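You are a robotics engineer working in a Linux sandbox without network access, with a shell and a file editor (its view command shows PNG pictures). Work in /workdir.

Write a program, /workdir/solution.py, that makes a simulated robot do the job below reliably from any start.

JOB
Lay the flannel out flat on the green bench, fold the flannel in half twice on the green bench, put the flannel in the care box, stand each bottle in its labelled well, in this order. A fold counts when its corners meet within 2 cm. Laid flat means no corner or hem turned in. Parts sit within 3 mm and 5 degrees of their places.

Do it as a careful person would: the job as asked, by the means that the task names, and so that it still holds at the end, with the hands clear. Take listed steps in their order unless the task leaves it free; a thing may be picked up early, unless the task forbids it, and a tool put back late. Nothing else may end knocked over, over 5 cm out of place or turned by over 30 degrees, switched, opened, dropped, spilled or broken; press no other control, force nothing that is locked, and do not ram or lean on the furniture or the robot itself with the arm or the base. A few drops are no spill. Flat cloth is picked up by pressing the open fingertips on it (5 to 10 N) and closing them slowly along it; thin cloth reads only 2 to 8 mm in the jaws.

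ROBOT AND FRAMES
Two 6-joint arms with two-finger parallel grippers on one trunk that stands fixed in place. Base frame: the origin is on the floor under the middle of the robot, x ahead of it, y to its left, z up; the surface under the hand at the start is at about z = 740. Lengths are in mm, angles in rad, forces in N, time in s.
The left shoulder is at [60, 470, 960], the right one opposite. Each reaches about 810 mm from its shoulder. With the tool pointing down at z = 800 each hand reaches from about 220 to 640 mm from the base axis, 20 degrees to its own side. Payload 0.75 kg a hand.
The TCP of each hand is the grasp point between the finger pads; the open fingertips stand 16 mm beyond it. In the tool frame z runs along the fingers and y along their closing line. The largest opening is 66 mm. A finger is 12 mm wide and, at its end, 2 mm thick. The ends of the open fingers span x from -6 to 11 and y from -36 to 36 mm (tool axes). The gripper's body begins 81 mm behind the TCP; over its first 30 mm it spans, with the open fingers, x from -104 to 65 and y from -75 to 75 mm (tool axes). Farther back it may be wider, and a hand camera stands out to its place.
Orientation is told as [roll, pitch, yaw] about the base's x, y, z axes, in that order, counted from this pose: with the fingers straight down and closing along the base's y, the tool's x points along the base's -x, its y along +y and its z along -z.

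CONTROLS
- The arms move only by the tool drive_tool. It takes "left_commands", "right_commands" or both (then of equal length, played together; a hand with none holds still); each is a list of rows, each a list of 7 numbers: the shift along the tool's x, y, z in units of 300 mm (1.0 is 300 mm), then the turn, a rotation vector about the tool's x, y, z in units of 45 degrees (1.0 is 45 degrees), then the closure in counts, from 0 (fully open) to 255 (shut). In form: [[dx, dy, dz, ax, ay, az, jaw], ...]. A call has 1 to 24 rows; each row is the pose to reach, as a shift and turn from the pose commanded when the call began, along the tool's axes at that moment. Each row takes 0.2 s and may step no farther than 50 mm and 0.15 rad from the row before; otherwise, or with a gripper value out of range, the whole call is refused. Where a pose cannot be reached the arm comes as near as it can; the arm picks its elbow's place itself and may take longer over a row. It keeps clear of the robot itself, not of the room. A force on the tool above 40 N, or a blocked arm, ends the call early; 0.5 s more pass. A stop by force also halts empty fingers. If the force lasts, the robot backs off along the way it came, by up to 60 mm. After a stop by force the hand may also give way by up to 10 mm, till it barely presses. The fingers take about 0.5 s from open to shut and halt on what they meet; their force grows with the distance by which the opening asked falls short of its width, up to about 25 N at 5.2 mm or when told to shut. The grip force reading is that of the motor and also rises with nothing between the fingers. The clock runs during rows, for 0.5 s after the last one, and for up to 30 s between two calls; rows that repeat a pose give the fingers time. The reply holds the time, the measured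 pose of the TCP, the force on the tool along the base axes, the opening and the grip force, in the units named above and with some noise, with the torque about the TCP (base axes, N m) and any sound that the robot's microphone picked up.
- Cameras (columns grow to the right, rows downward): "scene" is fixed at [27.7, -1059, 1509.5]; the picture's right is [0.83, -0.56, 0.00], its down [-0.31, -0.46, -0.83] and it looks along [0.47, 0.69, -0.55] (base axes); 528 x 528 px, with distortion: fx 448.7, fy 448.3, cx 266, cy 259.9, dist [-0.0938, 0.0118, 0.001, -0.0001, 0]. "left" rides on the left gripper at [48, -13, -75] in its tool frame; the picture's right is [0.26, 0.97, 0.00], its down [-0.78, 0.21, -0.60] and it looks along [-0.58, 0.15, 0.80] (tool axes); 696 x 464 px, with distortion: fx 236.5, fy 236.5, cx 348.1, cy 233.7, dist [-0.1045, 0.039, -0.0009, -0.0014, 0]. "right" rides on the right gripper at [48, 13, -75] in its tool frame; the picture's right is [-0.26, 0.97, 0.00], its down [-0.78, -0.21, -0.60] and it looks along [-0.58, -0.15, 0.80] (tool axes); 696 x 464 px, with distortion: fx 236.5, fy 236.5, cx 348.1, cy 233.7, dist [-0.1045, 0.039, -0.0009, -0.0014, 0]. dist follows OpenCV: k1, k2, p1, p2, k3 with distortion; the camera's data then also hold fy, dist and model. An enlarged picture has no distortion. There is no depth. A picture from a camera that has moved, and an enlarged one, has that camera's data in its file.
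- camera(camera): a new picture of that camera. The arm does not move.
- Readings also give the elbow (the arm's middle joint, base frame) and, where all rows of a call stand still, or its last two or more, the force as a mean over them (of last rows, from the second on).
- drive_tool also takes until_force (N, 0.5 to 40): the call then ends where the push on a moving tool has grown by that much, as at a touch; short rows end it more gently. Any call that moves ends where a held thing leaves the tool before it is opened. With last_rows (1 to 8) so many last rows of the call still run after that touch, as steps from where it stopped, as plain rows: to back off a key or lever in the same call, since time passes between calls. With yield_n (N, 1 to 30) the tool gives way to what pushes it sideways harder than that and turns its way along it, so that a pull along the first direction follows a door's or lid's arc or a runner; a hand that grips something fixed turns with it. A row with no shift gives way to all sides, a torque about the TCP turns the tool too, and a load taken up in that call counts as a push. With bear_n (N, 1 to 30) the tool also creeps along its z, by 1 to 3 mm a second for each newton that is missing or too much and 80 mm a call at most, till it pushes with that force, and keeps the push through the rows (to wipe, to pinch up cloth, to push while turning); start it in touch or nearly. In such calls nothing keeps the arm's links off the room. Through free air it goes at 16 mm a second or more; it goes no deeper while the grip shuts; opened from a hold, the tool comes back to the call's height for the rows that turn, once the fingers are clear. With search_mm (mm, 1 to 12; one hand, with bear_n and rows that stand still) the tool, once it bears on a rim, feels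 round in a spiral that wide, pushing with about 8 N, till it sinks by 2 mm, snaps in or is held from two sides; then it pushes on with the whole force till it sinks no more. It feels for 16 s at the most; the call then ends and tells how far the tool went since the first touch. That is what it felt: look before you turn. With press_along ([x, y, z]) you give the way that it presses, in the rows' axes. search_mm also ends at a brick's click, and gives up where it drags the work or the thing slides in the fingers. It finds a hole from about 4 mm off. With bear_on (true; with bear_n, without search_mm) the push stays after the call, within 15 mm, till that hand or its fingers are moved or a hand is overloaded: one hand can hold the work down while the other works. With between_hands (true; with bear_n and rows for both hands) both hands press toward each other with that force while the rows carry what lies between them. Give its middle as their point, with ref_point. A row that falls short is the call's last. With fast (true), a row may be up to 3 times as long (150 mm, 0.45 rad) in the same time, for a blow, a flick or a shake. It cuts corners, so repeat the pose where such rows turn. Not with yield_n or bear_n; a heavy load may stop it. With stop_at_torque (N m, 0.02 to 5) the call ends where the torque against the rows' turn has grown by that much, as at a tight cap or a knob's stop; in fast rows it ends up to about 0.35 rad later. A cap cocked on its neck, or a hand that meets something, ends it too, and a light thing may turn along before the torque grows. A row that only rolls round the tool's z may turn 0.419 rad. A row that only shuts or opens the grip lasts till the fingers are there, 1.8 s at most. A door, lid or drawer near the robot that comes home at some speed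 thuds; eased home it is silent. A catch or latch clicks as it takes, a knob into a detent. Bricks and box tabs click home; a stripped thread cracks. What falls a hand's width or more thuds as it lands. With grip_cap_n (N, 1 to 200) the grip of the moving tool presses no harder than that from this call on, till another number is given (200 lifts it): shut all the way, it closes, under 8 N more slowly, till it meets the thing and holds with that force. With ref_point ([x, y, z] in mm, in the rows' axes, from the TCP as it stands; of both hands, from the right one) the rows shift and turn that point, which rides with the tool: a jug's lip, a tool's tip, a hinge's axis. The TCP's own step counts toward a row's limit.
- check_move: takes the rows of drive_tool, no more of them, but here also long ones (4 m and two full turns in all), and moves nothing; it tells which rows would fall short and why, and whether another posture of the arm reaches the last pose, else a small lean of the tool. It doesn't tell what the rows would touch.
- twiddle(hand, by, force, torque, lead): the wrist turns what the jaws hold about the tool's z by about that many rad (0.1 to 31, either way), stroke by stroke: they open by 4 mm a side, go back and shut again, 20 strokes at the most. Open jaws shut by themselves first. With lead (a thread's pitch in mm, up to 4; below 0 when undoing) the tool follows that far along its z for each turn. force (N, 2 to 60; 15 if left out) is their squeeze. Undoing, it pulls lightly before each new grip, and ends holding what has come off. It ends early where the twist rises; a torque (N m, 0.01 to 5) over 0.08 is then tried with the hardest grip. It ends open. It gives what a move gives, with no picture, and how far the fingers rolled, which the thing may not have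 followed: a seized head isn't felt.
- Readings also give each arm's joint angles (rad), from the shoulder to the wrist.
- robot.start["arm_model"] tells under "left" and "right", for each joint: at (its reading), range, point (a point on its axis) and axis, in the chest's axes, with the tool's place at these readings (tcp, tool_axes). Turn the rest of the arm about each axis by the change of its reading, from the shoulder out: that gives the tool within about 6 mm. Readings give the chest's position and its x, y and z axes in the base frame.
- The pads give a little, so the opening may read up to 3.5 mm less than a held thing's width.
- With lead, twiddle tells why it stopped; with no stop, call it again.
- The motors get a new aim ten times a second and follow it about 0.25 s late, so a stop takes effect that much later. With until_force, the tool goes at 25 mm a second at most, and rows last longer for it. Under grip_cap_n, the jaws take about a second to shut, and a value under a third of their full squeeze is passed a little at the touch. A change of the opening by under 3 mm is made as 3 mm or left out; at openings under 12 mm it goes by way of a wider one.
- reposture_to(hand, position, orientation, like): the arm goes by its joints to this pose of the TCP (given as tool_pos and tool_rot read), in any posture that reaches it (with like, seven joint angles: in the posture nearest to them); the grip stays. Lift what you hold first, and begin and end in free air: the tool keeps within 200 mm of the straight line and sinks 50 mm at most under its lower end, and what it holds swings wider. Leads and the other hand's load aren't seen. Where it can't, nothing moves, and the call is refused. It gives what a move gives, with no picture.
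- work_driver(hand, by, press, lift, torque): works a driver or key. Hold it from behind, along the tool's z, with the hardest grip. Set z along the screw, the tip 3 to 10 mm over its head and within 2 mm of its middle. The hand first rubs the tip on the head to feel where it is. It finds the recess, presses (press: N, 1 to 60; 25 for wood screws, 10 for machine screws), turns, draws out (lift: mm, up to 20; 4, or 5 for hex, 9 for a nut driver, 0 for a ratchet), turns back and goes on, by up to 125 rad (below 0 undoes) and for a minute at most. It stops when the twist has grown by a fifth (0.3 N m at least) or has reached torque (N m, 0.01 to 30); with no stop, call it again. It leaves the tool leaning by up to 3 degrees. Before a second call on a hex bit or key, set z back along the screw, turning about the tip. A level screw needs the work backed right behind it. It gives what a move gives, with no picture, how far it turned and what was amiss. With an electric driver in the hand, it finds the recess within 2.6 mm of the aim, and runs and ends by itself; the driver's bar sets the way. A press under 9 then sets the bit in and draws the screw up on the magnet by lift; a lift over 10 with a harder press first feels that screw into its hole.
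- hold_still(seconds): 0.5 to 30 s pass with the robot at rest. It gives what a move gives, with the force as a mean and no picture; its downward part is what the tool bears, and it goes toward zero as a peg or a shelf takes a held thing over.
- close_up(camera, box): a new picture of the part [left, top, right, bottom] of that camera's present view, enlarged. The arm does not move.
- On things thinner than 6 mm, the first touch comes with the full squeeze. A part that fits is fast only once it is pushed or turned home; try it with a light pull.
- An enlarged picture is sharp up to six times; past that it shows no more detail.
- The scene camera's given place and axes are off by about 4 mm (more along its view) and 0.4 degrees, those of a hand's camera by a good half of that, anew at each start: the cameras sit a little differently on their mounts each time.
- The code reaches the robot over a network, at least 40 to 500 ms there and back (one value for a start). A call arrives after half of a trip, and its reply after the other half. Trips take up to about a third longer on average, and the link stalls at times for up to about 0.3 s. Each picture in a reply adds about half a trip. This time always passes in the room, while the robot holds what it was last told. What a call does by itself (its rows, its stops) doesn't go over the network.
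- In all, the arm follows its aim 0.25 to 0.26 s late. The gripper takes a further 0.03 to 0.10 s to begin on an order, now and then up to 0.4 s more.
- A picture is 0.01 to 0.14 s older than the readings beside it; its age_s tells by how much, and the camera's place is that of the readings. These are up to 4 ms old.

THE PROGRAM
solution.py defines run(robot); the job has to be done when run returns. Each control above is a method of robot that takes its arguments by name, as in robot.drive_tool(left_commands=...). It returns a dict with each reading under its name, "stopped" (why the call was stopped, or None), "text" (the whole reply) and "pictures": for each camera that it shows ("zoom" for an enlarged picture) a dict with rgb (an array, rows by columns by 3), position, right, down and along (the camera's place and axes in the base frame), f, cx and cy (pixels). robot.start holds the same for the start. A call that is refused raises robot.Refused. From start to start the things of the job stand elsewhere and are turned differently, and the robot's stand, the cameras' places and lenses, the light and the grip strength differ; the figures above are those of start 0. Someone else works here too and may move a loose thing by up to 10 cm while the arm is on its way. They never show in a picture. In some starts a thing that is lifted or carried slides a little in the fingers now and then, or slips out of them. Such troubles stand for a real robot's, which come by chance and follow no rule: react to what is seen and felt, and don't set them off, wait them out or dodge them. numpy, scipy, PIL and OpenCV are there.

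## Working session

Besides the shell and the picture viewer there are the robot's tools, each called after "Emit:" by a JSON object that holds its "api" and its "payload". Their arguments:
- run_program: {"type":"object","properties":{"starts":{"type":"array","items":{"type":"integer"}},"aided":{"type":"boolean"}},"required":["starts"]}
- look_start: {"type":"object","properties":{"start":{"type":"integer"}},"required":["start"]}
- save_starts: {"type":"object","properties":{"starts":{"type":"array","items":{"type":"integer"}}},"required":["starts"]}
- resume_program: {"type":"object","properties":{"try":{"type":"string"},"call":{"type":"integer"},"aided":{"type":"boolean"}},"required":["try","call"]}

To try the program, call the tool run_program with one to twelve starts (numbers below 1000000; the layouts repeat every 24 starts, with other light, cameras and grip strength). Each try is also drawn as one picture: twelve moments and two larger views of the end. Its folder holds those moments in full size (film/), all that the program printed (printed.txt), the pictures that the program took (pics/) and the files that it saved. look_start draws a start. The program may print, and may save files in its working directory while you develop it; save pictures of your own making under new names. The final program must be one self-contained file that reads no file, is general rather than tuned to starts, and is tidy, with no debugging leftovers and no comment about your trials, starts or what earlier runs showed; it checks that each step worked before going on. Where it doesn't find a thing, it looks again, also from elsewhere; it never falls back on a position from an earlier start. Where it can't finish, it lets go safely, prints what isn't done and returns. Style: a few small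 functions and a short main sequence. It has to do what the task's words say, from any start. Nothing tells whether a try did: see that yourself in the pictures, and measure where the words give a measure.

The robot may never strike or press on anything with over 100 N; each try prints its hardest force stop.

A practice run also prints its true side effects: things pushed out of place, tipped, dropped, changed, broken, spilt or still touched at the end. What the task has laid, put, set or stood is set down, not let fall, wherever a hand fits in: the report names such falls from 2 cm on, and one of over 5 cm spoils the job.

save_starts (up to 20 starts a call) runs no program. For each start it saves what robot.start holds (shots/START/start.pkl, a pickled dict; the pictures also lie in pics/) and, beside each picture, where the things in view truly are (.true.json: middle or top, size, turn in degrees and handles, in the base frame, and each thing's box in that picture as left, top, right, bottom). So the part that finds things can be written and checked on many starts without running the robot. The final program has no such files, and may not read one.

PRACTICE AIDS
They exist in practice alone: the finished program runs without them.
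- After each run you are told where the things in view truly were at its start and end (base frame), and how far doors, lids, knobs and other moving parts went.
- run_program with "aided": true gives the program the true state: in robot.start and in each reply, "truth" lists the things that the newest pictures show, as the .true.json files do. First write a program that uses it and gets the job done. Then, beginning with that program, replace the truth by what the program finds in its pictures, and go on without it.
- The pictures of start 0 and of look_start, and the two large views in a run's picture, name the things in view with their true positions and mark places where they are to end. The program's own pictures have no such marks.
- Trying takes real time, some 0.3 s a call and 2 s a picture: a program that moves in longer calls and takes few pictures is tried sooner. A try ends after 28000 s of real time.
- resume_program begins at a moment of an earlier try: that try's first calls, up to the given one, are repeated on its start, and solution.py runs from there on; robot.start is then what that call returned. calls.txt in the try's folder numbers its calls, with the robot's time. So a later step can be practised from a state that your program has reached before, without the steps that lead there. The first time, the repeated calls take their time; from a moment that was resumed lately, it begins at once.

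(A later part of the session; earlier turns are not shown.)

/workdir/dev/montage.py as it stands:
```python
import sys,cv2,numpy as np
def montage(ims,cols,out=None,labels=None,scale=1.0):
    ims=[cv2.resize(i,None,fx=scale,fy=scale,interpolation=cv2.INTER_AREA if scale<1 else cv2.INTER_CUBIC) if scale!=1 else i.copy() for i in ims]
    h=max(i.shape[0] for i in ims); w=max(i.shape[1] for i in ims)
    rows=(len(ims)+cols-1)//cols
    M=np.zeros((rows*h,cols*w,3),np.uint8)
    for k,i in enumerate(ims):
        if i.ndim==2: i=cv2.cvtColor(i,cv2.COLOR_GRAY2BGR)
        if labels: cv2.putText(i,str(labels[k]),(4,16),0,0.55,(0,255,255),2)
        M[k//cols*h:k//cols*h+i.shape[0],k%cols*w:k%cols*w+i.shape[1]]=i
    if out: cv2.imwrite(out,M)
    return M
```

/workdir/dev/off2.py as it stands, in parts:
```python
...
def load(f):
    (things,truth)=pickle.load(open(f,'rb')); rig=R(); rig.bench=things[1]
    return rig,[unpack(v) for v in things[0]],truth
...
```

```bash
cd /workdir; cat src/fold.py src/dbg.py dev/w1.py
```

```text
# ---------------------------------------------------------------- folding the flannel and putting it away

def edgewise(lean, nod=0.3, yaw=0.0):
    """Tool axes with one finger above the other: the fingers lean by lean toward the left and by nod ahead."""
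    return turn(UP * yaw) @ turn(AHEAD * lean) @ facing(0, nod)


def upward(axes):
    """The way from the lower fingertip to the upper one."""
    return axes[:, 1] * np.sign(axes[2, 1])


def by_lower(point, height, axes, gap):
    """The pose that has the lower fingertip at this height above a point."""
    return at_height(point, height) + gap / 2 * upward(axes), axes


def clamp(rig, hand, least, share=0.3):
    """Shuts the fingers on layers at least this thick, the hand sinking by a share of their travel."""
    gap, way = rig.gap[hand], upward(rig.pose(hand)[1])
    rig.drive({hand: [(-share * (gap - g) * way, STILL, g) for g in [*np.linspace(gap, 0, 12), 0.0, 0.0]]}, may_stop=True)
    if rig.opening(hand) < least:
        raise Trouble("the fingers have missed a layer of the flannel")


def side_grip(sheet, hand):
    """The pose for pinching the middle of this hand's side hem."""
    corners = sheet.corners()
    inward = SIDE[hand] * level(corners[:2].mean(0) - corners[2:].mean(0))
    return (corners[2:] if hand == "left" else corners[:2]).mean(0) + 14 * inward, facing(bearing(inward), 0.5)


def first_fold(rig, sheet, length):
    """Lifts the flannel by the middles of its side hems and lays it down doubled; the hands keep hold of the fold."""
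    for _ in range(2):
        poses = {hand: side_grip(sheet, hand) for hand in HANDS}
        rig.move({hand: [(at_height(point, 130) + SIDE[hand] * 50 * LEFT, axes)] for hand, (point, axes) in poses.items()})
        rig.grip(HANDS, OPEN)
        sheets = {hand: Sheet(rig, [rig.look(hand)], sheet) for hand in HANDS}
        if norm(sheets["left"].middle - sheet.middle) < 12:
            break
        sheet = survey(rig, sheet.middle)
    poses = {hand: side_grip(sheets[hand], hand) for hand in HANDS}
    if not pinch(rig, poses, 44):
        raise Trouble("the fingers do not get hold of the side hems")
    across = poses["left"][0] - poses["right"][0]
    middle, half, hang = (rig.tip("left") + rig.tip("right")) / 2, norm(across) / 2 + 1.5, length / 2 - 19
    end = vec(max(325, near_edge(rig) + 35), max(lane(rig), 30), 0)

    def station(point, height, lean=0.0, way=LEFT):
        return {hand: leaned(hand, at_height(point + SIDE[hand] * half * way, height),
                             turn(-lean * LEFT) @ facing(bearing(-SIDE[hand] * way), 0.5)) for hand in HANDS}

    carry(rig, [station(middle, 40, 0, level(across)), station(middle, hang + 50, 0, level(across)),
                station(end + 215 * AHEAD, hang + 45, 0.3)], 22)
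    rig.settle(station(end + 215 * AHEAD, hang + 20, 0.3), 2, 0.1)
    rig.play([station(end + x * AHEAD, hang + z, 0.3) for x, z in ((145, 6), (60, -45), (45, -60), (45, -60))], fast=True)
    carry(rig, [station(end, 22)], 18)


def take_end(rig, length):
    """The right hand holds the fold up, so that the left one can take both layers of the strip's end by their faces."""
    end = rig.tip("left")
    release(rig, ["right"], 36)
    rise(rig, ["right"], 90)
    raised = at_height(end + vec(8, -4, 0), 55), facing(-math.pi / 2, 0.7)
    rig.move({"left": [raised]}, 12)
    rig.settle({"left": raised})
    ridge, astride = at_height(end + vec(6, -70, 0), 40), facing(math.pi / 2, 0.7)
    rig.gap["right"] = 50
    rig.move({"right": [(ridge + vec(0, -50, 65), astride)]})
    rig.move({"right": [(ridge, astride)]}, 15)
    rig.settle({"right": (ridge, astride)})
    clamp(rig, "right", 1.0, 0.0)
    release(rig, ["left"], 36)
    rig.move({"left": [(raised[0] + vec(0, 60, 50), raised[1])]}, 20)
    rig.gap["left"] = OPEN
    rig.move({"right": [(ridge + vec(5, -5, 35), astride)]}, 12)
    hem, axes = at_height(end + vec(16, -16, 0), 36), turn(0.7 * LEFT) @ edgewise(-1.1, 0.4)
    rig.move({"left": [(hem + vec(0, 80, 15), axes)]})
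    rig.move({"left": [(hem + 50 * LEFT, axes), (hem, axes)]}, 15)
    rig.settle({"left": (hem, axes)})
    slide = [by_lower(end + vec(x, -3, 0), height, turn(swing * LEFT) @ edgewise(-0.95), OPEN)
             for x, height, swing in ((21, 8, 0.3), (56, 7, 0), (length / 4 + 10, 6, 0))]
    rig.move({"left": slide, "right": [(at_height(ridge, height), astride) for height in (62, 48, 36)]}, 10)
    rig.settle({"left": slide[-1]})
    clamp(rig, "left", 1.0)
    release(rig, ["right"], 36)
    rig.move({"right": [(ridge + vec(0, -40, 60), astride)]})


def second_fold(rig, width):
    """Draws the strip out straight and turns the end that the left hand holds over onto the other end."""
    start = vec(rig.tip("left")[0] + 8, 335, TOP)
    rig.move({"right": [watching("right", start - 200 * LEFT)]})
    rig.move({"left": [(start + 32 * UP, edgewise(-0.9))]}, 20, ease=5)
    corners = Sheet(rig, views_of(rig, start - 170 * LEFT, ["right"])).corners()
    way, start = level(corners[:2].mean(0) - corners[2:].mean(0)), rig.tip("left")
    travel = 2 * (corners[:2].mean(0) - start) @ way - width - 10

    def pose(along, height, lean):
        return leaned("left", at_height(start + along * way, height), edgewise(lean, yaw=bearing(way) + math.pi / 2))

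    rig.move({"left": [pose(14, 58, -0.4), pose(47, 72, 0.15), pose(89, 68, 0.45), pose(124, 66, 0.5),
                       pose(travel - 70, 66, 0.5), pose(travel - 5, 45, 0.5)]}, 14, ease=3)
    rig.settle({"left": pose(travel, 24, 0.5)}, 2, 0.1)
    release(rig, ["left"], 26)
    rig.move({"left": [pose(travel + 35, 45, 0.45), pose(travel + 35, 120, 0.4)]}, 12)


def fold(rig, sheet):
    """Folds the flat flannel in half twice and returns the shape of the stack."""
    lengths = sides(sheet.corners())
    length, width = lengths[::2].mean(), lengths[1::2].mean()
    first_fold(rig, sheet, length)
    take_end(rig, length)
    second_fold(rig, width)
    stack = survey(rig, rig.tip("left") + 60 * LEFT)
    return stack


def press(rig, hand, point, axes):
    """Stands the open fingertips on the stack."""
    stand(rig, {hand: (point, axes)}, OPEN, 19)
    rig.bear({hand: [(STILL, STILL, OPEN)] * 10}, 4)


def turn_round(rig, stack):
    """Turns the stack on the bench, so that its last fold faces the box."""
    corners = stack.corners()
    yaw = bearing(stack.middle - SHOULDER["left"]) + math.pi / 2
    angle = math.pi + bearing(corners[1] + corners[2] - corners[0] - corners[3])
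    press(rig, "left", corners.mean(0), facing(yaw))
    tip = rig.tip("left")
    for shares in np.arange(1, 33).reshape(2, 16) / 32:
        rig.play([{"left": (tip + 40 * share * AHEAD, facing(yaw - angle * share))} for share in shares],
                 may_stop=True, bear_n=4, press_along=[0, 0, 1])
    rise(rig, ["left"])


def put_in_box(rig, stack):
    """The right hand takes the stack by its fold, while the left one holds it still, and draws it into the box."""
    corners = stack.corners()
    edge, inward = corners[:2].mean(0), np.cross(UP, level(corners[1] - corners[0]))
    yaw = bearing(inward) - math.pi / 2
    axes, rig.gap["right"] = edgewise(0.95, 0, yaw), 50
    rig.move({"right": [by_lower(edge - 60 * inward, 120, axes, 50), by_lower(edge - 25 * inward, 25, axes, 50)]})
    rig.settle({"right": by_lower(edge - 20 * inward, 8, axes, 50)})
    press(rig, "left", edge + 80 * inward, facing(bearing(-inward), 0.4))
    rig.bear({"right": [(STILL, STILL, 50)] * 14}, 3)
    rig.bear({"right": [(along * inward, STILL, 50) for along in np.linspace(2, 46, 20)]}, 3)
    clamp(rig, "right", 2.5)
    rig.move({"left": [(at_height(edge + 120 * inward, 120), rig.pose("left")[1]), watching("left", on_box(rig.box, STILL))]})

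    def pose(y, height, lean):
        return leaned("right", on_box(rig.box, vec(0, y, height)), edgewise(lean, 0, rig.box[2]))

    rig.move({"right": [(at_height(rig.tip("right") - 30 * inward, 32), edgewise(0.78, 0, yaw)), pose(200, 45, 0.75),
                        pose(150, 64, 0.85)]}, 22, ease=5)
    rig.move({"right": [pose(70, 62, 0.95), pose(10, 55, 0.9), pose(-27, 45, 0.85), pose(-47, 24, 0.8)]}, 14, ease=5)
    release(rig, ["right"], 28)
    rig.move({"right": [pose(-84, 58, 0.8), pose(-94, 130, 0.4)]}, 12)


# ================= development aids
import pickle, time, traceback, re
np.set_printoptions(precision=1, suppress=True, linewidth=220, legacy='1.25')
X,Y,Z0=AHEAD,LEFT,STILL
class Spy:
    def __init__(s, robot):
        s.r=robot; s.start=robot.start; s.Refused=robot.Refused; s.n=0; s.truth={}; s.t0=time.time(); s.clock=0; s.note(robot.start)
    def note(s, r):
        s.last=r
        for t in r.get('truth') or []:
            s.truth.setdefault(t['name'],{}).update(t)
        if 'clock' in r: s.clock=r['clock']
    def __getattr__(s, name):
        f=getattr(s.r,name)
        def call(**k):
            r=f(**k); s.n+=1; s.note(r)
            for h in HANDS:
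                j=r.get(h+'_joint angles')
                if j and name=='drive_tool' and h+'_commands' in k and (abs(j[4])>1.9 or abs(j[5])<.12 or j[5]<0 or abs(j[6])>2.8): say('WRIST',h,j,r[h+'_tool_pos'])
            if name=='reposture_to': say('REPOSTURE',k['hand'],r[k['hand']+'_joint angles'])
            if r.get('stopped'): say('STOP', r['stopped'][:130])
            if name=='drive_tool':
                t=' | '.join(l for l in r['text'].split('\n') if not re.match(r'^(clock|left_|right_|chest)',l) and l.strip())
                if not r.get('stopped') and re.search('short|near|reach|limit|thud|sound|slid|slip|felt|sank',t): say('TEXT',t[:260])
            return r
        return call
SPY=RIG=None
def say(*a):
    with open('log.txt','a') as f: print(f'[{SPY.n} t={SPY.clock:.0f} r={time.time()-SPY.t0:.0f}]',*a,file=f)
def dump(view,name):
    im=view.rgb if hasattr(view,'rgb') else view
    cv2.imwrite(f'v{SPY.n:03d}_{name}.jpg',np.clip(im,0,255).astype(np.uint8)[...,::-1],[1,92])
def keep(name,*things):
    def small(t):
        if isinstance(t,View):
            t=copy.copy(t); t.rgb=np.clip(t.rgb,0,255).astype(np.uint8); return dict(t.__dict__)
        if isinstance(t,(list,tuple)): return [small(u) for u in t]
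        return t
    pickle.dump([small(things),copy.deepcopy(SPY.truth)],open(f'k{SPY.n:03d}_{name}.pkl','wb'))
def aided(): return 'flannel' in SPY.truth
def own(): return np.array(SPY.truth['flannel']['own_corners']) if aided() else np.zeros((4,3))
def told():
    t=SPY.truth.get('flannel'); return f"{np.array(t['own_corners']).astype(int).tolist()} open {t['lies_open']} top {t['top_z']}" if t else ''
def meet():
    c=own(); return np.sort(norm(c[:,None]-c)[np.triu_indices(4,1)]).round().astype(int).tolist()
def snap(rig,name,point=None,radius=260):
    if point is None: point=vec(*SPY.truth['flannel']['centre']) if aided() else vec(430,80,760)
    v=rig.look_at(point,radius); dump(v,name); say(name,told(),meet()); return v
def gaps(rig): return [rig.opening(h) for h in HANDS]
def state(rig,h,tag):
    r=rig.reading; say(tag,h,'tip',rig.tip(h),'tilt %.0f'%np.degrees(tilt_of(rig.pose(h)[1])),'gap',r[h+'_finger_gap'],'F',r[h+'_ft_force'])
def cal_text(rig): return 'CAL='+repr(dict(error={k:np.round(v,5).tolist() for k,v in rig.error.items()},bench=np.round(rig.bench,2).tolist(),box=np.round(rig.box,4).tolist()))
def cal_load(rig,c):
    rig.error={k:np.array(v) for k,v in c['error'].items()}; rig.bench=np.array(c['bench']); rig.box=np.array(c['box'])
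def begin(robot):
    global SPY,RIG
    SPY=Spy(robot); RIG=Rig(SPY); return RIG
def setup(robot):
    rig=begin(robot); park(rig); find_bench(rig)
    for h in HANDS: calibrate(rig,h)
    say(cal_text(rig)); return rig
def wrap(name,after=None,before=None):
    f=globals().get(name)
    if f is None: return
    def g(*a,**k):
        if before: before(*a,**k)
        r=f(*a,**k)
        if after: after(r,*a,**k)
        return r
    globals()[name]=g
_ti=Trouble.__init__
def _t(s,*a): _ti(s,*a); say('TROUBLE',*a)
Trouble.__init__=_t
_si=Sheet.__init__
def _s(s,rig,views,*a): s.views=views; _si(s,rig,views,*a)
Sheet.__init__=_s
def plan_view(sheet,half=230):
    "rectified views side by side with the outline"
    g=grid(sheet.middle,half,1,1); out=[]
    best=max(sheet.views,key=lambda v:is_orange(v.from_above(g)).mean()-2*(v.from_above(g).max(-1)<45).mean()+.03*(v.camera=='scene'))
    im=np.clip(best.from_above(g),0,255).astype(np.uint8)[::-1,::-1].copy()
    px=lambda p:(int(half-(p[1]-sheet.middle[1])),int(half-(p[0]-sheet.middle[0])))
    for p in sheet.outline[::3]: cv2.circle(im,px(p),0,(255,255,255))
    for p in own(): cv2.circle(im,px(p),4,(0,0,255),1)
    return im,px
def _survey(s,rig,*a):
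    keep('survey',s.views,rig.bench); c=s.corners()
    say('survey area %.0f'%s.area,'sides',sides(c).round(),'miss',s.missing(c).round(),'bulk',[round(s.bulk(p),2) for p in c],told())
    im,px=plan_view(s)
    for p,o,sc in s.tips(): cv2.putText(im,'%.1f'%sc,px(p+o*14+Y*12),0,.45,(255,255,0),1)
    dump(im,'survey')
wrap('survey',_survey)
_pair=lambda r,s,*a,**k: say('pair',r and [(t[0][:2].round().tolist(),'true' if norm((own()-t[0])[:,:2]).min()<14 else 'no','deep' if t[2].any() else 'end',round(tilt_of(t[3]),2),'c%d'%norm((own()-t[0])[:,:2]).argmin()) for t in r.values()])
wrap('choose_pair',_pair); wrap('hem_pair',_pair)
wrap('pinch',lambda r,rig,poses,gap,*a: say('pinch',r,gap,[(h[0],p[0][:2].round().tolist(),rig.opening(h),'d',int(norm((own()-p[0])[:,:2]).min())) for h,p in poses.items()]))
wrap('stretch',lambda r,rig,p: say('stretched to',int(span(rig)),gaps(rig),rig.reading['left_ft_force'],rig.reading['right_ft_force']),lambda rig,p: say('stretch from',int(span(rig))))
wrap('put_down',None,lambda rig: say('put_down',gaps(rig)))
wrap('trail',None,lambda rig,h: say('trail',h))
wrap('lay',None,lambda rig,s,turn_over: say('lay flip' if turn_over else 'lay'))
wrap('sweep',None,lambda rig,c,w: say('mend',c))
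def tb(name): return np.array(SPY.truth.get(name+' bottle',{}).get('centre',[0,0,0]))
def _fb(r,view,name,guess,whole=True):
    say('fit',name,'err',(r[0]-tb(name))[:2],'moved',(r[0]-guess)[:2],'contrast %.2f'%r[1],whole)
    if r[1]<.55:
        u=view.project(r[0]+10*UP).astype(int); x,y=np.clip(u[0]-150,0,396),np.clip(u[1]-150,0,164); im=view.rgb.copy()
        for p in view.project(np.array([r[0]+BOTTLES[name][0]*toward(a) for a in np.arange(0,6.28,.3)])): cv2.circle(im,tuple(p.round().astype(int)),0,(0,255,255))
        dump(im[y:y+300,x:x+300],'held')
wrap('fit_bottle',_fb)
wrap('find_bottles',lambda r,rig,n: say('bottles',{k:(v[:2].round().tolist(),int(norm((v-tb(k))[:2]))) for k,v in r.items()}))
wrap('find_box',lambda r,rig: say('box',np.round(rig.box[:2],1),round(rig.box[2],3),SPY.truth.get('care box',{}).get('top')))
def _fw(r,view,box,name):
    say('well',name,((r[0]-at_height(box,0))@turn(UP*box[2])),'clear %.2f'%r[1])
    im=view.from_above(grid(r[0],60,.4,STRIP))[::-1,::-1].copy(); cv2.circle(im,(150,150),int((BOTTLES[name][0]+.8)/.4),(255,0,0),1); dump(im,'well')
wrap('find_well',_fw)
wrap('pick',lambda r,rig,n,*a: say('picked',n,'held',rig.held,'tilt %.2f'%tilt_of(rig.gripped),'gap',rig.opening('right')))
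wrap('lower',lambda r,rig,*k: say('lowered to %.1f'%r,k[2:],rig.reading['right_ft_force']))

def _snap(name,radius=200): return lambda r,rig,*a: (snap(rig,name,None,radius),say('gaps',gaps(rig)))
wrap('first_fold',_snap('fold1')); wrap('second_fold',_snap('fold2',130)); wrap('turn_round',_snap('turned',130)); wrap('put_in_box',_snap('boxed',150))
wrap('clamp',lambda r,rig,h,*a: say('clamp',h,rig.opening(h)))
wrap('take_end',_snap('end_taken'))
def run(robot):
    rig=setup(robot)
    try:
        clear_lane(rig)
        sheet=flatten(rig); snap(rig,'FLAT')
        try:
            stack=fold(rig,sheet)
            turn_round(rig,stack); stack=survey(rig,stack.middle+40*X)
            find_box(rig); put_in_box(rig,stack)
        except Trouble: snap(rig,'trouble'); put_down(rig)
        place_bottles(rig); say('BOTTLES')
    except Trouble: pass
    park(rig); snap(rig,'end',on_box(rig.box,vec(0,-20,30)),190)
```

```bash
cd /workdir; cat src/bottles.py; cat dev/mb.py dev/gl.py dev/g30.py
```

```text
# ---------------------------------------------------------------- seeing the bottles and the box

def greenness(rgb):
    return np.clip((rgb[..., 1] - np.maximum(rgb[..., 0], rgb[..., 2])) / (rgb[..., 1] + 15) / 0.15, 0, 1)


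def likeness(view, name, feet, way=UP, sunk=False):
    """How much the picture looks like this bottle (0 to 1) with its foot at each of a grid of places."""
    radius, height, redness = BOTTLES[name]
    sight = view.position - feet
    near = radius * unit(sight - (sight @ way)[..., None] * way)
    body, label, cap = (view.from_above(feet + offset) for offset in (
        0.9 * near + (height - 24) * way if sunk else near + 12 * way, near + 48 * way, 0.6 * near + (height - 5) * way))
    tests = ((np.abs(np.log((body[..., 0] + 1) / (body[..., 1] + 1) / redness)) < 0.23) & (body[..., 1] > 2.1 * body[..., 2]),
             (label.min(-1) > 0.62 * label.max(-1)) & (label[..., 0] > np.maximum(0.88 * label[..., 1], 70)),
             (cap.max(-1) > 1) & (cap.max(-1) < 75) & ~is_green(cap))
    return np.prod([cv2.blur(test.astype(np.float32), (4, 4)) for test in tests], 0)


def fit_bottle(view, name, guess, whole=True):
    """The place near a guess at which the outline of the bottle, or of its lower part, stands out best from the green."""
    radius, height, _ = BOTTLES[name]
    yaw = bearing(view.position - guess)
    rim = [(toward(yaw + a), radius - 1, 0.5) for a in np.linspace(-1.2, 1.2, 13)]
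    rim += [(toward(yaw + side * 1.45), radius, z) for side in (-1, 1) for z in np.linspace(4, height - 30 if whole else 22, 9)]
    rim += [(-toward(yaw + a), 11, height) for a in np.linspace(-1, 1, 7) if whole]
    outer, inner = (np.array([(r + step) * way + z * UP for way, r, z in rim]) for step in (1.5, -1.5))
    for half, step in ((16, 2), (3, 0.25)):
        places = grid(guess, half, step).reshape(-1, 1, 3)
        contrast = (greenness(view.from_above(places + outer)) - greenness(view.from_above(places + inner))).mean(1)
        guess = places[contrast > contrast.max() - 0.02, 0].mean(0)
    return guess, contrast.max()


def off_box(box, points):
    """How far these points lie outside the box's outline."""
    local = ((points - at_height(box, 0)) @ turn(UP * box[2]))[..., :2]
    return np.maximum(local - BOX_CORNERS[0, :2], BOX_CORNERS[2, :2] - local).max(-1)


def find_bottles(rig, names):
    """Where these bottles stand on the bench; one that is seen nowhere is left out."""
    places = grid(rig.bench, BENCH_HALF - 10, 3)
    scores = dict.fromkeys(names, 0.0)
    for look, (x, y) in enumerate(((100, -300), (100, -30), (-100, -400), (100, 250), (-150, 0), (200, -450))):
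        point = at_height(rig.bench + [x, y], 0)
        for view in views_of(rig, point, ["right" if point[1] < 100 else "left"]):
            scores = {name: scores[name] + likeness(view, name, places) * (off_box(rig.box, places) > 5) for name in names}
        if look and all(score.max() > 0.9 for score in scores.values()):
            break
    return {name: places[np.unravel_index(score.argmax(), score.shape)]
            for name, score in scores.items() if score.max() > 0.5}


def find_box(rig):
    """Looks where the box stands now."""
    views = views_of(rig, on_box(rig.box, STILL), ["right"])
    for guess in (rig.box, rough_box(views[0], rig.bench)):
        box, rest = fit_borders(views, lambda view, box: (view, [part[-64:] for part in borders(rig.bench, box, view.position)]),
                                guess, vec(40, 40, 0.2), (20, 12, 6, 4, 3))
        if rest < 1.2:
            rig.box = box
            return views
    raise Trouble("the care box is not to be seen")


def find_well(view, box, name):
    """The middle of the mouth of the well that fits this bottle, and how clearly it shows (0 to 1)."""
    radius = BOTTLES[name][0] + 0.8
    points = on_box(box, grid(vec(0, WELLS), (108, 36), 0.5, STRIP - TOP))
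    red = view.from_above(points)[..., 0]
    light = np.clip(red / np.percentile(red, 75) - 0.5, 0, 0.5) * 2
    off = norm(grid(STILL, 24, 0.5)[..., :2]) - radius
    ring = np.sign(off) * (np.abs(off) < 2.5)
    fit = cv2.filter2D(light, -1, ring / np.where(ring > 0, (ring > 0).sum(), (ring < 0).sum()))[40:-40, 40:-40]
    return points[40:-40, 40:-40][fit > fit.max() - 0.01].mean(0), fit.max()


def seated(rig):
    """The places of the bottles that stand in the wells."""
    views = [*find_box(rig), rig.look_at(on_box(rig.box, vec(0, WELLS, 50)), 130)]
    places = on_box(rig.box, grid(vec(0, WELLS), (90, 6), 1.5, 4 - TOP))
    scores = {name: sum(likeness(view, name, places, sunk=True) for view in views) for name in BOTTLES}
    say({n: round(float(s.max()), 2) for n, s in scores.items()})
    return {name: places[np.unravel_index(score.argmax(), score.shape)] for name, score in scores.items() if score.max() > 0.5}


# ---------------------------------------------------------------- handling the bottles

def around(point, others, tilts):
    """The best axes for the right hand to hold a bottle at this point, clear of other bottles."""
    options = []
    for spin in (0, 0.3, -0.3, 0.6, -0.6, 0.9, -0.9):
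        for tilt in tilts:
            axes = facing(bearing(point - SHOULDER["right"]) + spin, tilt)
            tip = point + TIP * axes[:, 2]
            middles, radii = balls("right", tip, axes)
            cover = np.vstack([tip + FINGER_BALLS[:, :3] @ axes.T, middles[2:]]), np.r_[FINGER_BALLS[:, 3], radii[2:]]
            room = min([room_between(cover, (other + np.outer([20, 50, 84], UP), 18)) for other in others], default=99)
            options.append((100 * tilt + 15 * abs(spin) + 4 * max(10 - room, 0) + 20 * overreach("right", tip, axes), axes))
    return min(options, key=lambda option: option[0])[1]


def pick(rig, name, foot, others):
    """Grips a bottle below its shoulder and notes where its foot is from the fingertips, in the tool's axes."""
    radius, height, _ = BOTTLES[name]
    axes = around(at_height(foot, height - 36), others, np.arange(0, 1.2, 0.04))
    rig.gap["right"] = OPEN
    for back in (110, 70):
        rig.move({"right": [(at_height(foot, height - 36) + back * (UP - 1.2 * axes[:, 2] * [1, 1, 0]), axes)]})
        foot, contrast = fit_bottle(rig.look("right"), name, foot)
        if contrast < 0.45:
            raise Trouble(f"the {name} bottle is no longer where it was")
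    tip = at_height(foot, height - 36) + TIP * axes[:, 2]
    rig.settle({"right": (tip + 62 * UP - 10 * axes[:, 2], axes)}, 2.5)
    rig.move({"right": [(tip - 10 * axes[:, 2], axes)]}, 25)
    rig.settle({"right": (tip, axes)})
    rig.drive({"right": [(STILL, STILL, gap) for gap in (54, 46, 40, 34, 28, 20, 0, 0)]}, may_stop=True)
    if abs(rig.opening("right") - 2 * radius + 1.5) > 4:
        raise Trouble(f"the fingers have missed the {name} bottle")
    seen, contrast = fit_bottle(rig.look("right"), name, foot, whole=False)
    tip, rig.gripped = rig.pose("right")
    rig.held = ((seen if contrast > 0.5 and norm(seen - foot) < 5 else foot) - tip) @ rig.gripped


def held_foot(rig):
    tip, axes = rig.pose("right")
    return tip + axes @ rig.held


def upright(rig, point, others):
    """The right hand's axes for standing the held bottle at this point."""
    axes = rig.gripped
    best = around(at_height(point, 60), others, [tilt_of(axes)])
    return turn(UP * (bearing(np.cross(best[:, 1], UP)) - bearing(np.cross(axes[:, 1], UP)))) @ axes


def with_foot(rig, point, height, axes):
    """The pose that has the held bottle's foot at this height above a point."""
    return at_height(point, height) - axes @ rig.held, axes


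def bring(rig, point, height, axes, others):
    """Carries the held bottle to above this point, over whatever is in the way."""
    start, now = held_foot(rig), rig.pose("right")[1]
    track = np.linspace(start, point, 20)
    over = max(height, 48 if off_box(rig.box, track).min() < 35 else 18)
    over = 120 if any(norm((track - other)[:, :2]).min() < 65 for other in others) else over
    rig.move({"right": [with_foot(rig, start, over, now), with_foot(rig, point, over, axes)]}, 35, ease=3)
    rig.settle({"right": with_foot(rig, point, height, axes)}, 2.5)
    if rig.opening("right") < 20:
        raise Trouble("the bottle has slipped from the fingers")


def lower(rig, force, aim=None, wiggle=0.0):
    """Lets the held bottle down, circling about a point, till it bears on something; returns the height of its foot."""
    off = STILL if aim is None else (aim - held_foot(rig)) * [1, 1, 0]
    rows = [min(k / 4, 1) * (off + wiggle * min((23 - k) / 4, 1) * toward(k * math.pi / 4)) for k in range(24)]
    rig.bear({"right": [(shift, STILL, 0.0) for shift in rows[:12 if aim is None else 24]]}, force)
    return held_foot(rig)[2] - TOP


def leave(rig):
    """Opens the right hand and lifts it off a standing bottle."""
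    width = rig.opening("right")
    rig.drive({"right": [(STILL, STILL, min(width + more, OPEN)) for more in (5, 12, 22)]}, may_stop=True)
    tip, axes = rig.pose("right")
    rig.move({"right": [(tip + 70 * UP - 10 * axes[:, 2], axes), leaned("right", tip + 120 * UP - 30 * axes[:, 2], axes)]}, 30)


def free_spot(rig, others):
    """A place beyond the box, away from the flannel's lane, that the right hand reaches well."""
    spots = grid(vec(rig.box[0] + 235, -480), (60, 130), 10).reshape(-1, 3)
    cost = norm(spots - at_height(SHOULDER["right"], 0)) + 0.3 * np.abs(spots[:, 1] + 450)
    cost += 1000 * (np.abs(spots[:, :2] - rig.bench) > BENCH_HALF - 35).any(1)
    return spots[(cost + sum(20 * np.maximum(85 - norm(spots - other), 0) for other in others)).argmin()]


def set_aside(rig, others):
    """Stands the held bottle on a free part of the bench."""
    spot = free_spot(rig, others)
    bring(rig, spot, 10, upright(rig, spot, others), others)
    lower(rig, 4)
    leave(rig)


def stand_in_well(rig, name, well, others):
    """Looks at the held bottle's well from close by and lets the bottle down into it."""
    axes = upright(rig, well, others)
    beside = 54 * level(axes[:, 1]) - 110 * math.sin(tilt_of(axes)) * level(axes[:, 2])
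    for _ in range(3):
        bring(rig, well + beside, 48, axes, others)
        well, clearness = find_well(rig.look("right"), rig.box, name)
        if clearness < 0.38:
            raise Trouble(f"the well for the {name} bottle is not to be seen")
        rig.move({"right": [with_foot(rig, well, 46, axes)]})
        rig.settle({"right": with_foot(rig, well, 31, axes)}, 1.0)
        if any(lower(rig, 8, well, wiggle) < 6.5 for wiggle in (0, 2, 3, 5)):
            return leave(rig)
    raise Trouble(f"the {name} bottle does not go into its well")


def move_bottle(rig, feet, names, others, into_well):
    """Takes the nearest of the named bottles and stands it aside or, if it is near enough, in its well."""
    name = min(names, key=lambda name: norm(feet[name] - SHOULDER["right"]))
    others = [*others, *(foot for other, foot in feet.items() if other != name)]
    try:
        if into_well and norm((feet[name] - SHOULDER["right"])[:2]) < 622:
            well = find_well(views_of(rig, on_box(rig.box, vec(-60, WELLS, 0)), ["right"])[0], rig.box, name)[0]
            pick(rig, name, feet[name], others)
            stand_in_well(rig, name, well, others)
        else:
            pick(rig, name, feet[name], others)
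            set_aside(rig, others)
    except Trouble:
        if rig.gap["right"] == 0 and rig.opening("right") > 20 and rig.held is not None:
            set_aside(rig, others)
        else:
            leave(rig)
    rig.held = None


def clear_lane(rig):
    """Stands the bottles aside that are where the flannel and the hands have to go."""
    for _ in range(6):
        feet = find_bottles(rig, BOTTLES)
        names = [name for name, foot in feet.items() if foot[1] > lane(rig) - 310 or foot[0] < rig.box[0] + 145]
        if not names:
            return
        move_bottle(rig, feet, names, [], False)


def place_bottles(rig):
    """Stands each bottle in its well."""
    for _ in range(10):
        wells = seated(rig)
        if len(wells) == len(BOTTLES):
            return
        feet = find_bottles(rig, [name for name in BOTTLES if name not in wells])
        if not feet:
            break
        move_bottle(rig, feet, feet, wells.values(), True)
    raise Trouble("not every bottle is seen standing in its well")
# montage of a batch: mb.py 044 name lastN cols scale [starts]
import sys,glob,cv2,os,re,numpy as np
sys.path.insert(0,'/workdir/dev')
from montage import montage
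b,name,n,cols,sc=sys.argv[1],sys.argv[2],int(sys.argv[3]),int(sys.argv[4]),float(sys.argv[5])
ds=sorted(glob.glob(f'/workdir/runs/{b}_*'),key=lambda d:int(d.split('start')[1]))
if len(sys.argv)>6: ds=[d for d in ds if d.split('start')[1] in sys.argv[6].split(',')]
ims=[];labs=[]
for d in ds:
    f=[x for x in sorted(glob.glob(d+'/v*.jpg')) if re.search('_('+name+').jpg',x)]
    f=f[-n:] if n>0 else f[:-n]
    for x in f:
        i=cv2.imread(x); ims.append(cv2.resize(i,None,fx=500/max(i.shape[:2]),fy=500/max(i.shape[:2]),interpolation=cv2.INTER_AREA)); labs.append(d.split('start')[1]+' '+os.path.basename(x)[1:-4])
    for _ in range(abs(n)-len(f) if abs(n)<=cols else 0): ims.append(np.zeros((500,500,3),np.uint8)); labs.append('')
montage(ims,cols,'/workdir/dev/m0.png',labs,sc); print(len(ims))
def hview(rig,h,p,name):
    "close oblique look by a hand, cropped round p"
    t,a=reaching(h,at_height(p,0),0,.35); rig.gap[h]=OPEN
    rig.move({h:[(at_height(p,0)+95*unit(UP-a[:,2])-25*level(p-SHOULDER[h]),a)]}); v=rig.look(h); u=v.project(p).astype(int)
    x,y=np.clip(u[0]-90,0,516),np.clip(u[1]-90,0,284); dump(v.rgb[y:y+180,x:x+180],name); say(name,told())
def best_axes(h,p,yaw):
    return min([o for y in (yaw,yaw+math.pi,yaw-math.pi) for o in pinch_poses(h,p,y)],key=lambda o:o[0])[2]
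def run(robot):
    rig=begin(robot); cal_load(rig,CAL)
    try:
        sheet=survey(rig,vec(450,lane(rig),TOP))
        stack=fold(rig,sheet)
        turn_round(rig,stack); stack=survey(rig,stack.middle+40*X)
        find_box(rig); put_in_box(rig,stack)
    except Trouble: snap(rig,'trouble')
    park(rig); snap(rig,'end',None,150)
```

```bash
cd /workdir; python3 dev/mb.py 067 'FLAT|fold1|end_taken|trouble|fold2|turned|boxed|end' -8 8 0.45 24,25,26,37,44,40; ls runs/067_start25 | head -50
```

```text
48
calls.txt
film
film.png
k092_survey.pkl
k128_survey.pkl
k157_survey.pkl
log.txt
pics
printed.txt
solution.py
v092_survey.jpg
v128_survey.jpg
v157_survey.jpg
v158_FLAT.jpg
v178_fold1.jpg
v199_trouble.jpg
v215_well.jpg
v227_well.jpg
v238_well.jpg
v253_well.jpg
v273_well.jpg
v285_well.jpg
v310_well.jpg
v321_well.jpg
v338_end.jpg
```

View /workdir/dev/m0.png

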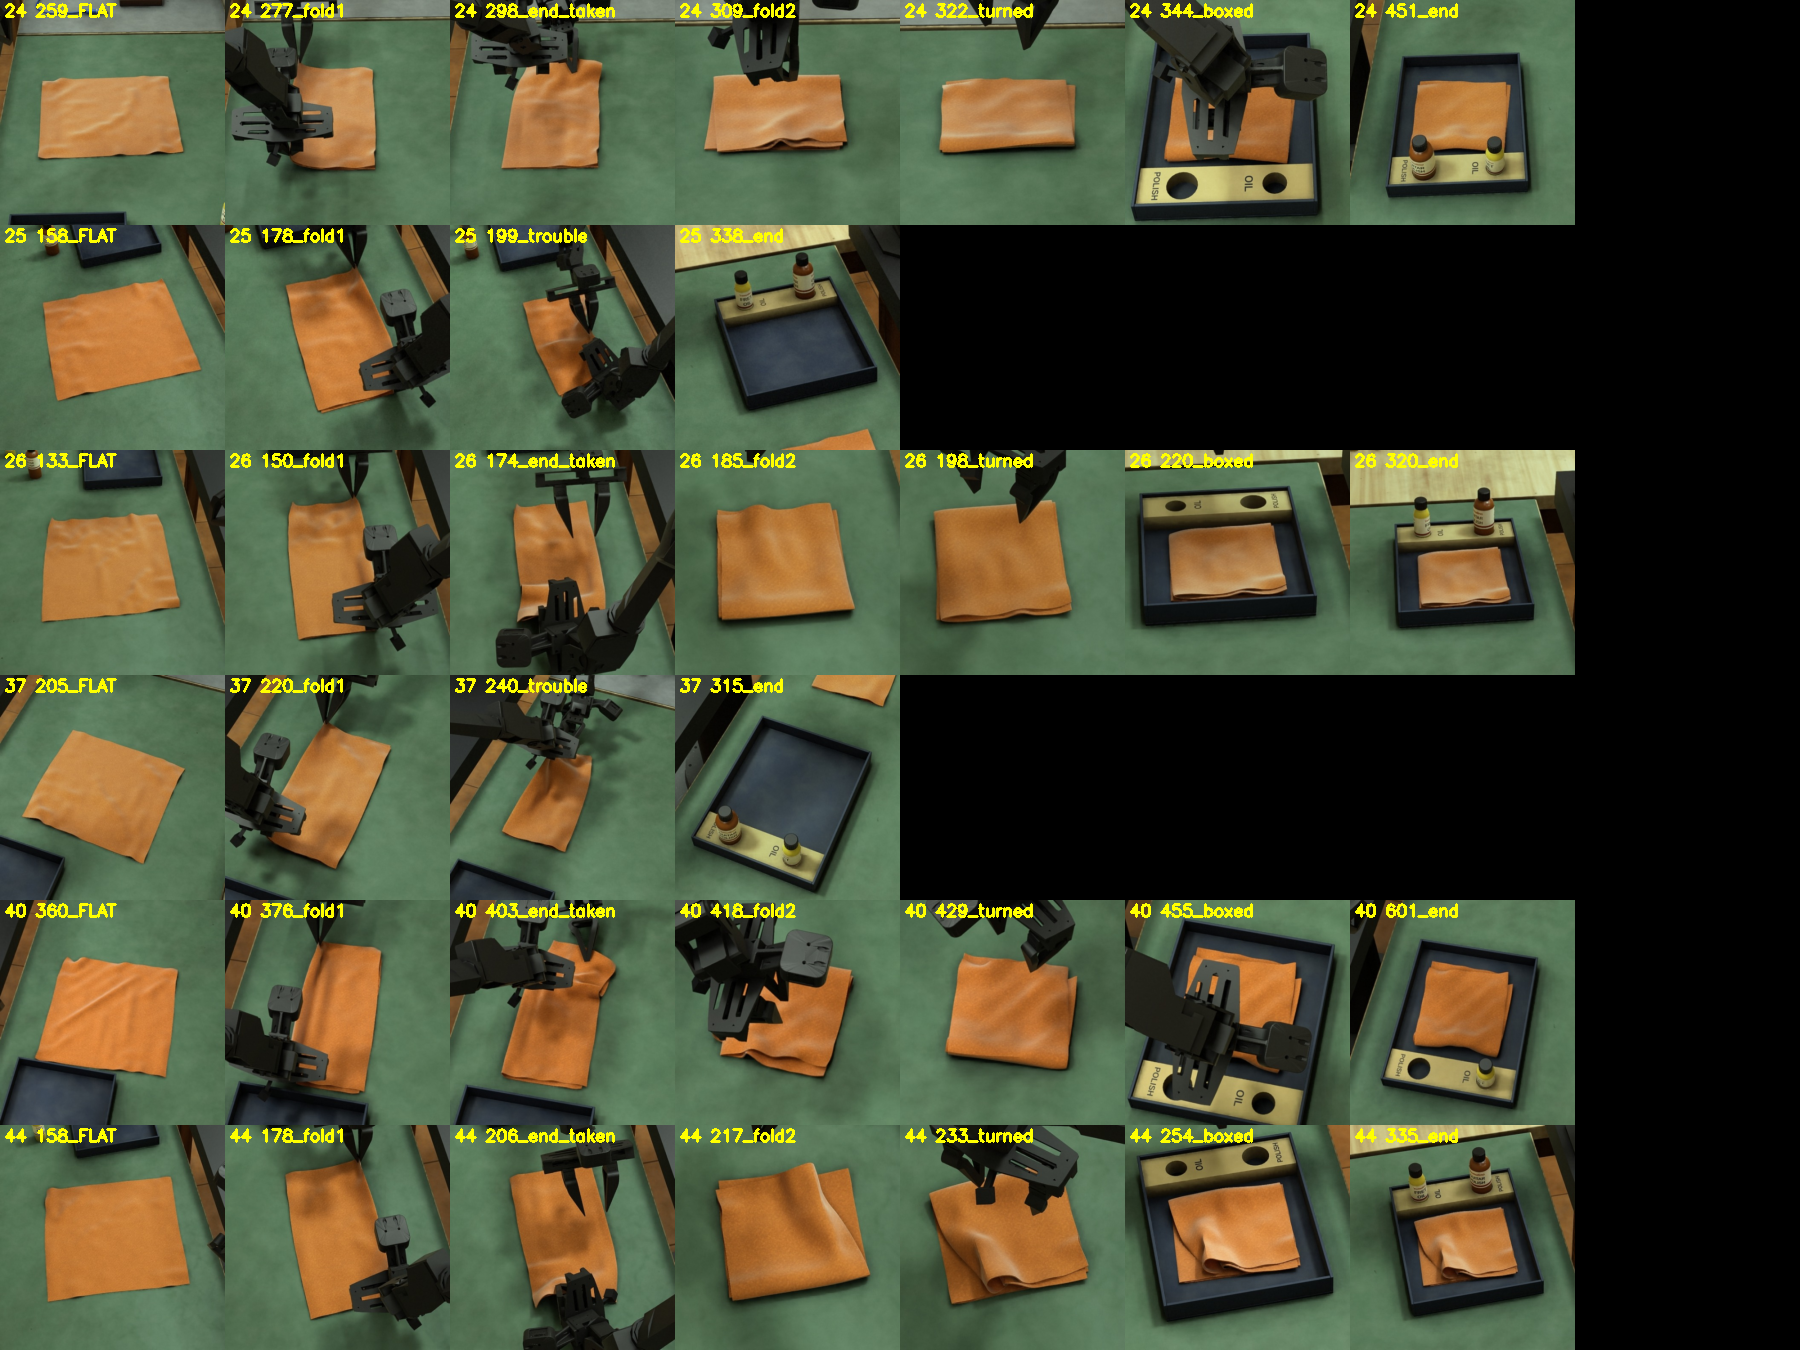

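```bash
cd /workdir; for s in 25 37 44 24 26; do echo == $s; sed -n '/\] FLAT/,/boxed\|trouble/p' runs/067_start$s/log.txt | cut -c1-250; done; tail -20 runs/067_start25/calls.txt | cut -c1-200 | head -3; sed -n 190,199p runs/067_start25/calls.txt | cut -c1-250; python3 - <<'E'
import pickle,glob
import sys
sys.path.insert(0,'.')
d=pickle.load(open('runs/067_start25/k157_survey.pkl','rb'))
print(d[1]['flannel'])
E
```

```text
== 25
[158 t=212 r=405] FLAT [[601, 150, 741], [594, -142, 741], [292, -127, 751], [289, 165, 741]] open 0.99 top 751.0 [292, 292, 303, 312, 415, 433]
[169 t=233 r=442] pinch True 44 [('l', [447.0, 143.0], 1.9, 'd', 139), ('r', [443.0, -121.0], 2.2, 'd', 134)]
[178 t=245 r=482] fold1 [[462, 173, 743], [455, -121, 742], [449, -119, 741], [458, 178, 741]] open 0.48 top 780.0 [6, 7, 292, 294, 297, 299]
[178 t=245 r=482] gaps [1.9, 2.2]
[190 t=263 r=539] clamp right 2.2
[198 t=277 r=575] STOP stopped in row 6 (left hand): the force on the tool passed its limit at 40 N (the readings are from after the stop); the commanded
[198 t=277 r=575] TROUBLE stopped in row 6 (left hand): the force on the tool passed its limit at 40 N (the readings are from after the stop); the commanded pose is now the measured one
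[199 t=277 r=575] trouble [[431, 187, 742], [448, -104, 742], [441, -103, 741], [427, 191, 741]] open 0.42 top 827.0 [6, 7, 290, 291, 294, 296]
== 37
[205 t=331 r=646] FLAT [[628, -166, 741], [343, -148, 741], [353, 167, 741], [648, 140, 744]] open 0.98 top 749.0 [286, 296, 307, 315, 419, 432]
[214 t=354 r=677] pinch True 44 [('l', [488.0, 144.0], 2.5, 'd', 116), ('r', [474.0, -140.0], 2.5, 'd', 117)]
[220 t=364 r=703] fold1 [[462, -131, 742], [458, -129, 741], [460, 190, 741], [463, 180, 745]] open 0.49 top 779.0 [5, 11, 309, 311, 319, 321]
[220 t=364 r=703] gaps [2.3, 2.5]
[232 t=384 r=753] clamp right 1.9
[239 t=398 r=818] STOP stopped in row 6 (left hand): the force on the tool passed its limit at 40 N (the readings are from after the stop); the commanded
[239 t=398 r=818] TROUBLE stopped in row 6 (left hand): the force on the tool passed its limit at 40 N (the readings are from after the stop); the commanded pose is now the measured one
[240 t=398 r=819] trouble [[455, -109, 742], [450, -108, 741], [411, 207, 741], [417, 199, 744]] open 0.42 top 832.0 [5, 10, 309, 310, 317, 319]
== 44
[158 t=272 r=502] FLAT [[593, 141, 741], [563, -152, 741], [257, -125, 742], [282, 167, 742]] open 0.99 top 750.0 [293, 295, 307, 312, 425, 429]
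[169 t=298 r=547] pinch True 44 [('l', [440.0, 135.0], 2.3, 'd', 140), ('r', [419.0, -129.0], 2.6, 'd', 135)]
[178 t=313 r=586] fold1 [[464, 181, 742], [461, -117, 742], [456, -116, 742], [459, 179, 741]] open 0.48 top 776.0 [5, 5, 295, 296, 297, 298]
[178 t=313 r=586] gaps [2.3, 2.5]
[190 t=339 r=643] clamp right 2.3
[195 t=352 r=674] WRIST left [0.463, 0.56, 0.0, 2.265, 1.92, 0.855, -0.593] [348.2, 167.9, 788.8]
[196 t=353 r=677] WRIST left [0.463, 0.562, 0.0, 2.251, 1.918, 0.85, -0.588] [353.4, 166.1, 789.8]
[197 t=356 r=687] WRIST left [0.485, 0.604, 0.0, 2.159, 2.255, 0.737, -1.412] [421.3, 161.6, 787.7]
[198 t=357 r=690] WRIST left [0.485, 0.609, 0.0, 2.159, 2.269, 0.74, -1.426] [422.7, 162.0, 786.8]
[199 t=358 r=692] WRIST left [0.485, 0.609, 0.0, 2.166, 2.271, 0.737, -1.422] [420.2, 164.1, 784.3]
[200 t=359 r=695] WRIST left [0.485, 0.609, 0.0, 2.168, 2.271, 0.737, -1.422] [420.0, 164.2, 784.2]
[201 t=360 r=698] WRIST left [0.483, 0.609, 0.0, 2.171, 2.269, 0.747, -1.424] [419.2, 164.3, 785.0]
[202 t=362 r=700] WRIST left [0.483, 0.609, 0.0, 2.173, 2.265, 0.747, -1.419] [418.2, 164.5, 784.5]
[203 t=365 r=710] WRIST left [0.459, 0.637, 0.0, 2.176, 2.288, 0.784, -1.478] [421.6, 172.5, 777.7]
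[203 t=365 r=710] clamp left 2.2
[206 t=370 r=723] end_taken [[453, 174, 764], [455, -107, 741], [451, -108, 743], [454, 168, 758]] open 0.49 top 782.0 [5, 9, 276, 276, 282, 283]
[206 t=370 r=723] gaps [2.2, 36.3]
[217 t=394 r=790] fold2 [[445, 59, 747], [449, 69, 741], [443, 68, 741], [450, 72, 751]] open 0.26 top 776.0 [6, 10, 11, 12, 13, 14]
[217 t=394 r=790] gaps [26.1, 66.0]
[222 t=399 r=796] survey area 23294 sides [159. 150. 157. 141.] miss [6. 4. 3. 4.] bulk [0.02, 0.05, 0.14, 0.08] [[445, 59, 747], [449, 69, 741], [443, 68, 741], [450, 72, 751]] open 0.26 top 776.0
[233 t=424 r=875] turned [[342, 215, 747], [339, 204, 741], [344, 206, 741], [338, 202, 752]] open 0.26 top 777.0 [5, 11, 11, 13, 13, 14]
[233 t=424 r=875] gaps [66.0, 66.0]
[237 t=428 r=881] survey area 22502 sides [158. 133. 156. 148.] miss [6. 2. 2. 6.] bulk [0.08, 0.11, 0.13, 0.01] [[342, 215, 747], [339, 204, 741], [344, 206, 741], [338, 202, 752]] open 0.26 top 777.0
[240 t=433 r=886] box [ 371.6 -347. ] 0.001 [368.0, -344.0, 744.0]
[248 t=459 r=965] clamp right 3.8
[254 t=477 r=1076] boxed [[297, -278, 752], [293, -285, 746], [296, -285, 745], [292, -291, 755]] open 0.26 top 778.0 [3, 10, 10, 11, 12, 14]
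== 24
[259 t=443 r=924] FLAT [[597, 155, 741], [606, -135, 743], [297, -149, 748], [285, 144, 741]] open 0.99 top 749.0 [290, 293, 309, 312, 425, 427]
[268 t=458 r=952] pinch True 44 [('l', [437.0, 133.0], 2.3, 'd', 132), ('r', [450.0, -132.0], 2.3, 'd', 134)]
[277 t=471 r=999] fold1 [[466, 180, 742], [464, -111, 748], [465, -114, 741], [463, 183, 741]] open 0.48 top 781.0 [4, 8, 291, 294, 294, 297]
[277 t=471 r=999] gaps [2.3, 2.3]
[287 t=488 r=1071] clamp right 1.9
[294 t=502 r=1165] WRIST left [0.511, 0.618, 0.0, 2.149, 2.145, 0.733, -1.436] [401.1, 149.8, 779.6]
[295 t=506 r=1187] WRIST left [0.483, 0.663, 0.0, 2.147, 2.161, 0.766, -1.496] [403.9, 159.9, 764.9]
[295 t=506 r=1187] clamp left 2.3
[298 t=509 r=1220] end_taken [[467, 173, 766], [454, -99, 749], [455, -101, 741], [453, 183, 741]] open 0.49 top 776.0 [8, 30, 273, 275, 282, 284]
[298 t=509 r=1220] gaps [2.3, 36.1]
[309 t=530 r=1349] fold2 [[467, 79, 746], [464, 80, 743], [464, 78, 741], [473, 86, 746]] open 0.26 top 757.0 [3, 4, 6, 9, 11, 13]
[309 t=530 r=1349] gaps [25.5, 66.1]
[314 t=534 r=1353] survey area 23612 sides [167. 149. 154. 141.] miss [ 7. 11.  2.  1.] bulk [0.0, 0.01, 0.1, 0.15] [[467, 79, 746], [464, 80, 743], [464, 78, 741], [473, 86, 746]] open 0.26 top 757.0
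[322 t=552 r=1391] turned [[353, 229, 746], [357, 227, 743], [357, 229, 741], [349, 221, 746]] open 0.27 top 755.0 [3, 5, 6, 9, 10, 12]
[322 t=552 r=1391] gaps [65.4, 66.1]
[326 t=556 r=1396] survey area 22304 sides [153. 140. 161. 145.] miss [2. 1. 8. 6.] bulk [0.0, 0.01, 0.02, 0.05] [[353, 229, 746], [357, 227, 743], [357, 229, 741], [349, 221, 746]] open 0.27 top 755.0
[329 t=559 r=1399] box [ 364.9 -448.8] -0.0 [368.0, -444.0, 744.0]
[337 t=582 r=1451] clamp right 3.4
[344 t=603 r=1513] boxed [[295, -382, 753], [300, -380, 747], [298, -380, 745], [291, -390, 752]] open 0.27 top 765.0 [3, 8, 9, 9, 14, 14]
== 26
[133 t=195 r=396] FLAT [[293, -162, 741], [562, -159, 756], [576, 154, 741], [285, 144, 742]] open 0.98 top 756.0 [269, 291, 306, 314, 411, 424]
[144 t=215 r=439] pinch True 44 [('l', [441.0, 136.0], 2.4, 'd', 128), ('r', [438.0, -148.0], 2.4, 'd', 113)]
[150 t=224 r=472] fold1 [[441, -124, 743], [435, -121, 758], [443, 192, 741], [433, 191, 742]] open 0.49 top 776.0 [10, 16, 312, 314, 315, 316]
[150 t=224 r=472] gaps [2.4, 2.4]
[162 t=245 r=531] clamp right 2.1
[169 t=259 r=561] WRIST left [0.527, 0.6, 0.0, 2.222, 2.182, 0.761, -1.534] [377.6, 154.2, 776.8]
[170 t=260 r=563] WRIST left [0.525, 0.6, 0.0, 2.218, 2.183, 0.761, -1.536] [379.7, 154.7, 777.3]
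[171 t=264 r=572] WRIST left [0.492, 0.653, 0.0, 2.218, 2.189, 0.803, -1.587] [380.8, 165.0, 761.6]
[171 t=264 r=572] clamp left 2.1
[174 t=266 r=581] end_taken [[431, -103, 743], [425, -101, 758], [441, 185, 764], [435, 182, 762]] open 0.48 top 777.0 [7, 16, 283, 286, 287, 289]
[174 t=266 r=581] gaps [2.1, 36.4]
[185 t=286 r=638] fold2 [[433, 58, 741], [435, 57, 748], [434, 49, 750], [435, 58, 751]] open 0.26 top 758.0 [3, 7, 8, 9, 10, 13]
[185 t=286 r=638] gaps [26.2, 66.1]
[190 t=290 r=642] survey area 23094 sides [146. 154. 146. 157.] miss [8. 2. 3. 2.] bulk [0.06, 0.05, 0.1, 0.07] [[433, 58, 741], [435, 57, 748], [434, 49, 750], [435, 58, 751]] open 0.26 top 758.0
[198 t=307 r=687] turned [[341, 201, 741], [339, 202, 748], [339, 211, 750], [338, 202, 751]] open 0.26 top 758.0 [3, 7, 9, 9, 10, 14]
[198 t=307 r=687] gaps [66.1, 66.1]
[203 t=312 r=693] survey area 22781 sides [147. 153. 145. 153.] miss [4. 2. 4. 4.] bulk [0.11, 0.1, 0.06, 0.01] [[341, 201, 741], [339, 202, 748], [339, 211, 750], [338, 202, 751]] open 0.26 top 758.0
[206 t=315 r=696] box [ 376.9 -396.5] 0.002 [368.0, -394.0, 744.0]
[214 t=337 r=746] clamp right 3.8
[220 t=355 r=823] boxed [[296, -328, 746], [296, -326, 753], [293, -324, 756], [293, -335, 756]] open 0.27 top 761.0 [5, 7, 10, 11, 11, 13]
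319 441.8 s camera
320 444.9 s drive_tool
321 444.9 s camera
190 263.0 s drive_tool
191 264.6 s drive_tool
192 265.9 s drive_tool
193 267.3 s drive_tool
194 271.7 s drive_tool
195 273.6 s drive_tool
196 274.4 s drive_tool
197 275.1 s drive_tool
198 276.8 s drive_tool
199 276.8 s close_up
{'name': 'flannel', 'centre': [443.0, 11.0, 741.0], 'corners': [[292.0, -127.0, 751.0], [594.0, -142.0, 741.0], [601.0, 150.0, 741.0], [289.0, 165.0, 741.0]], 'top_z': 751.0, 'own_corners': [[601.0, 150.0, 741.0], [594.0, -142.0, 741.0], [292.0, -127.0, 751.0], [289.0, 165.0, 741.0]], 'lies_open': 0.99}
```

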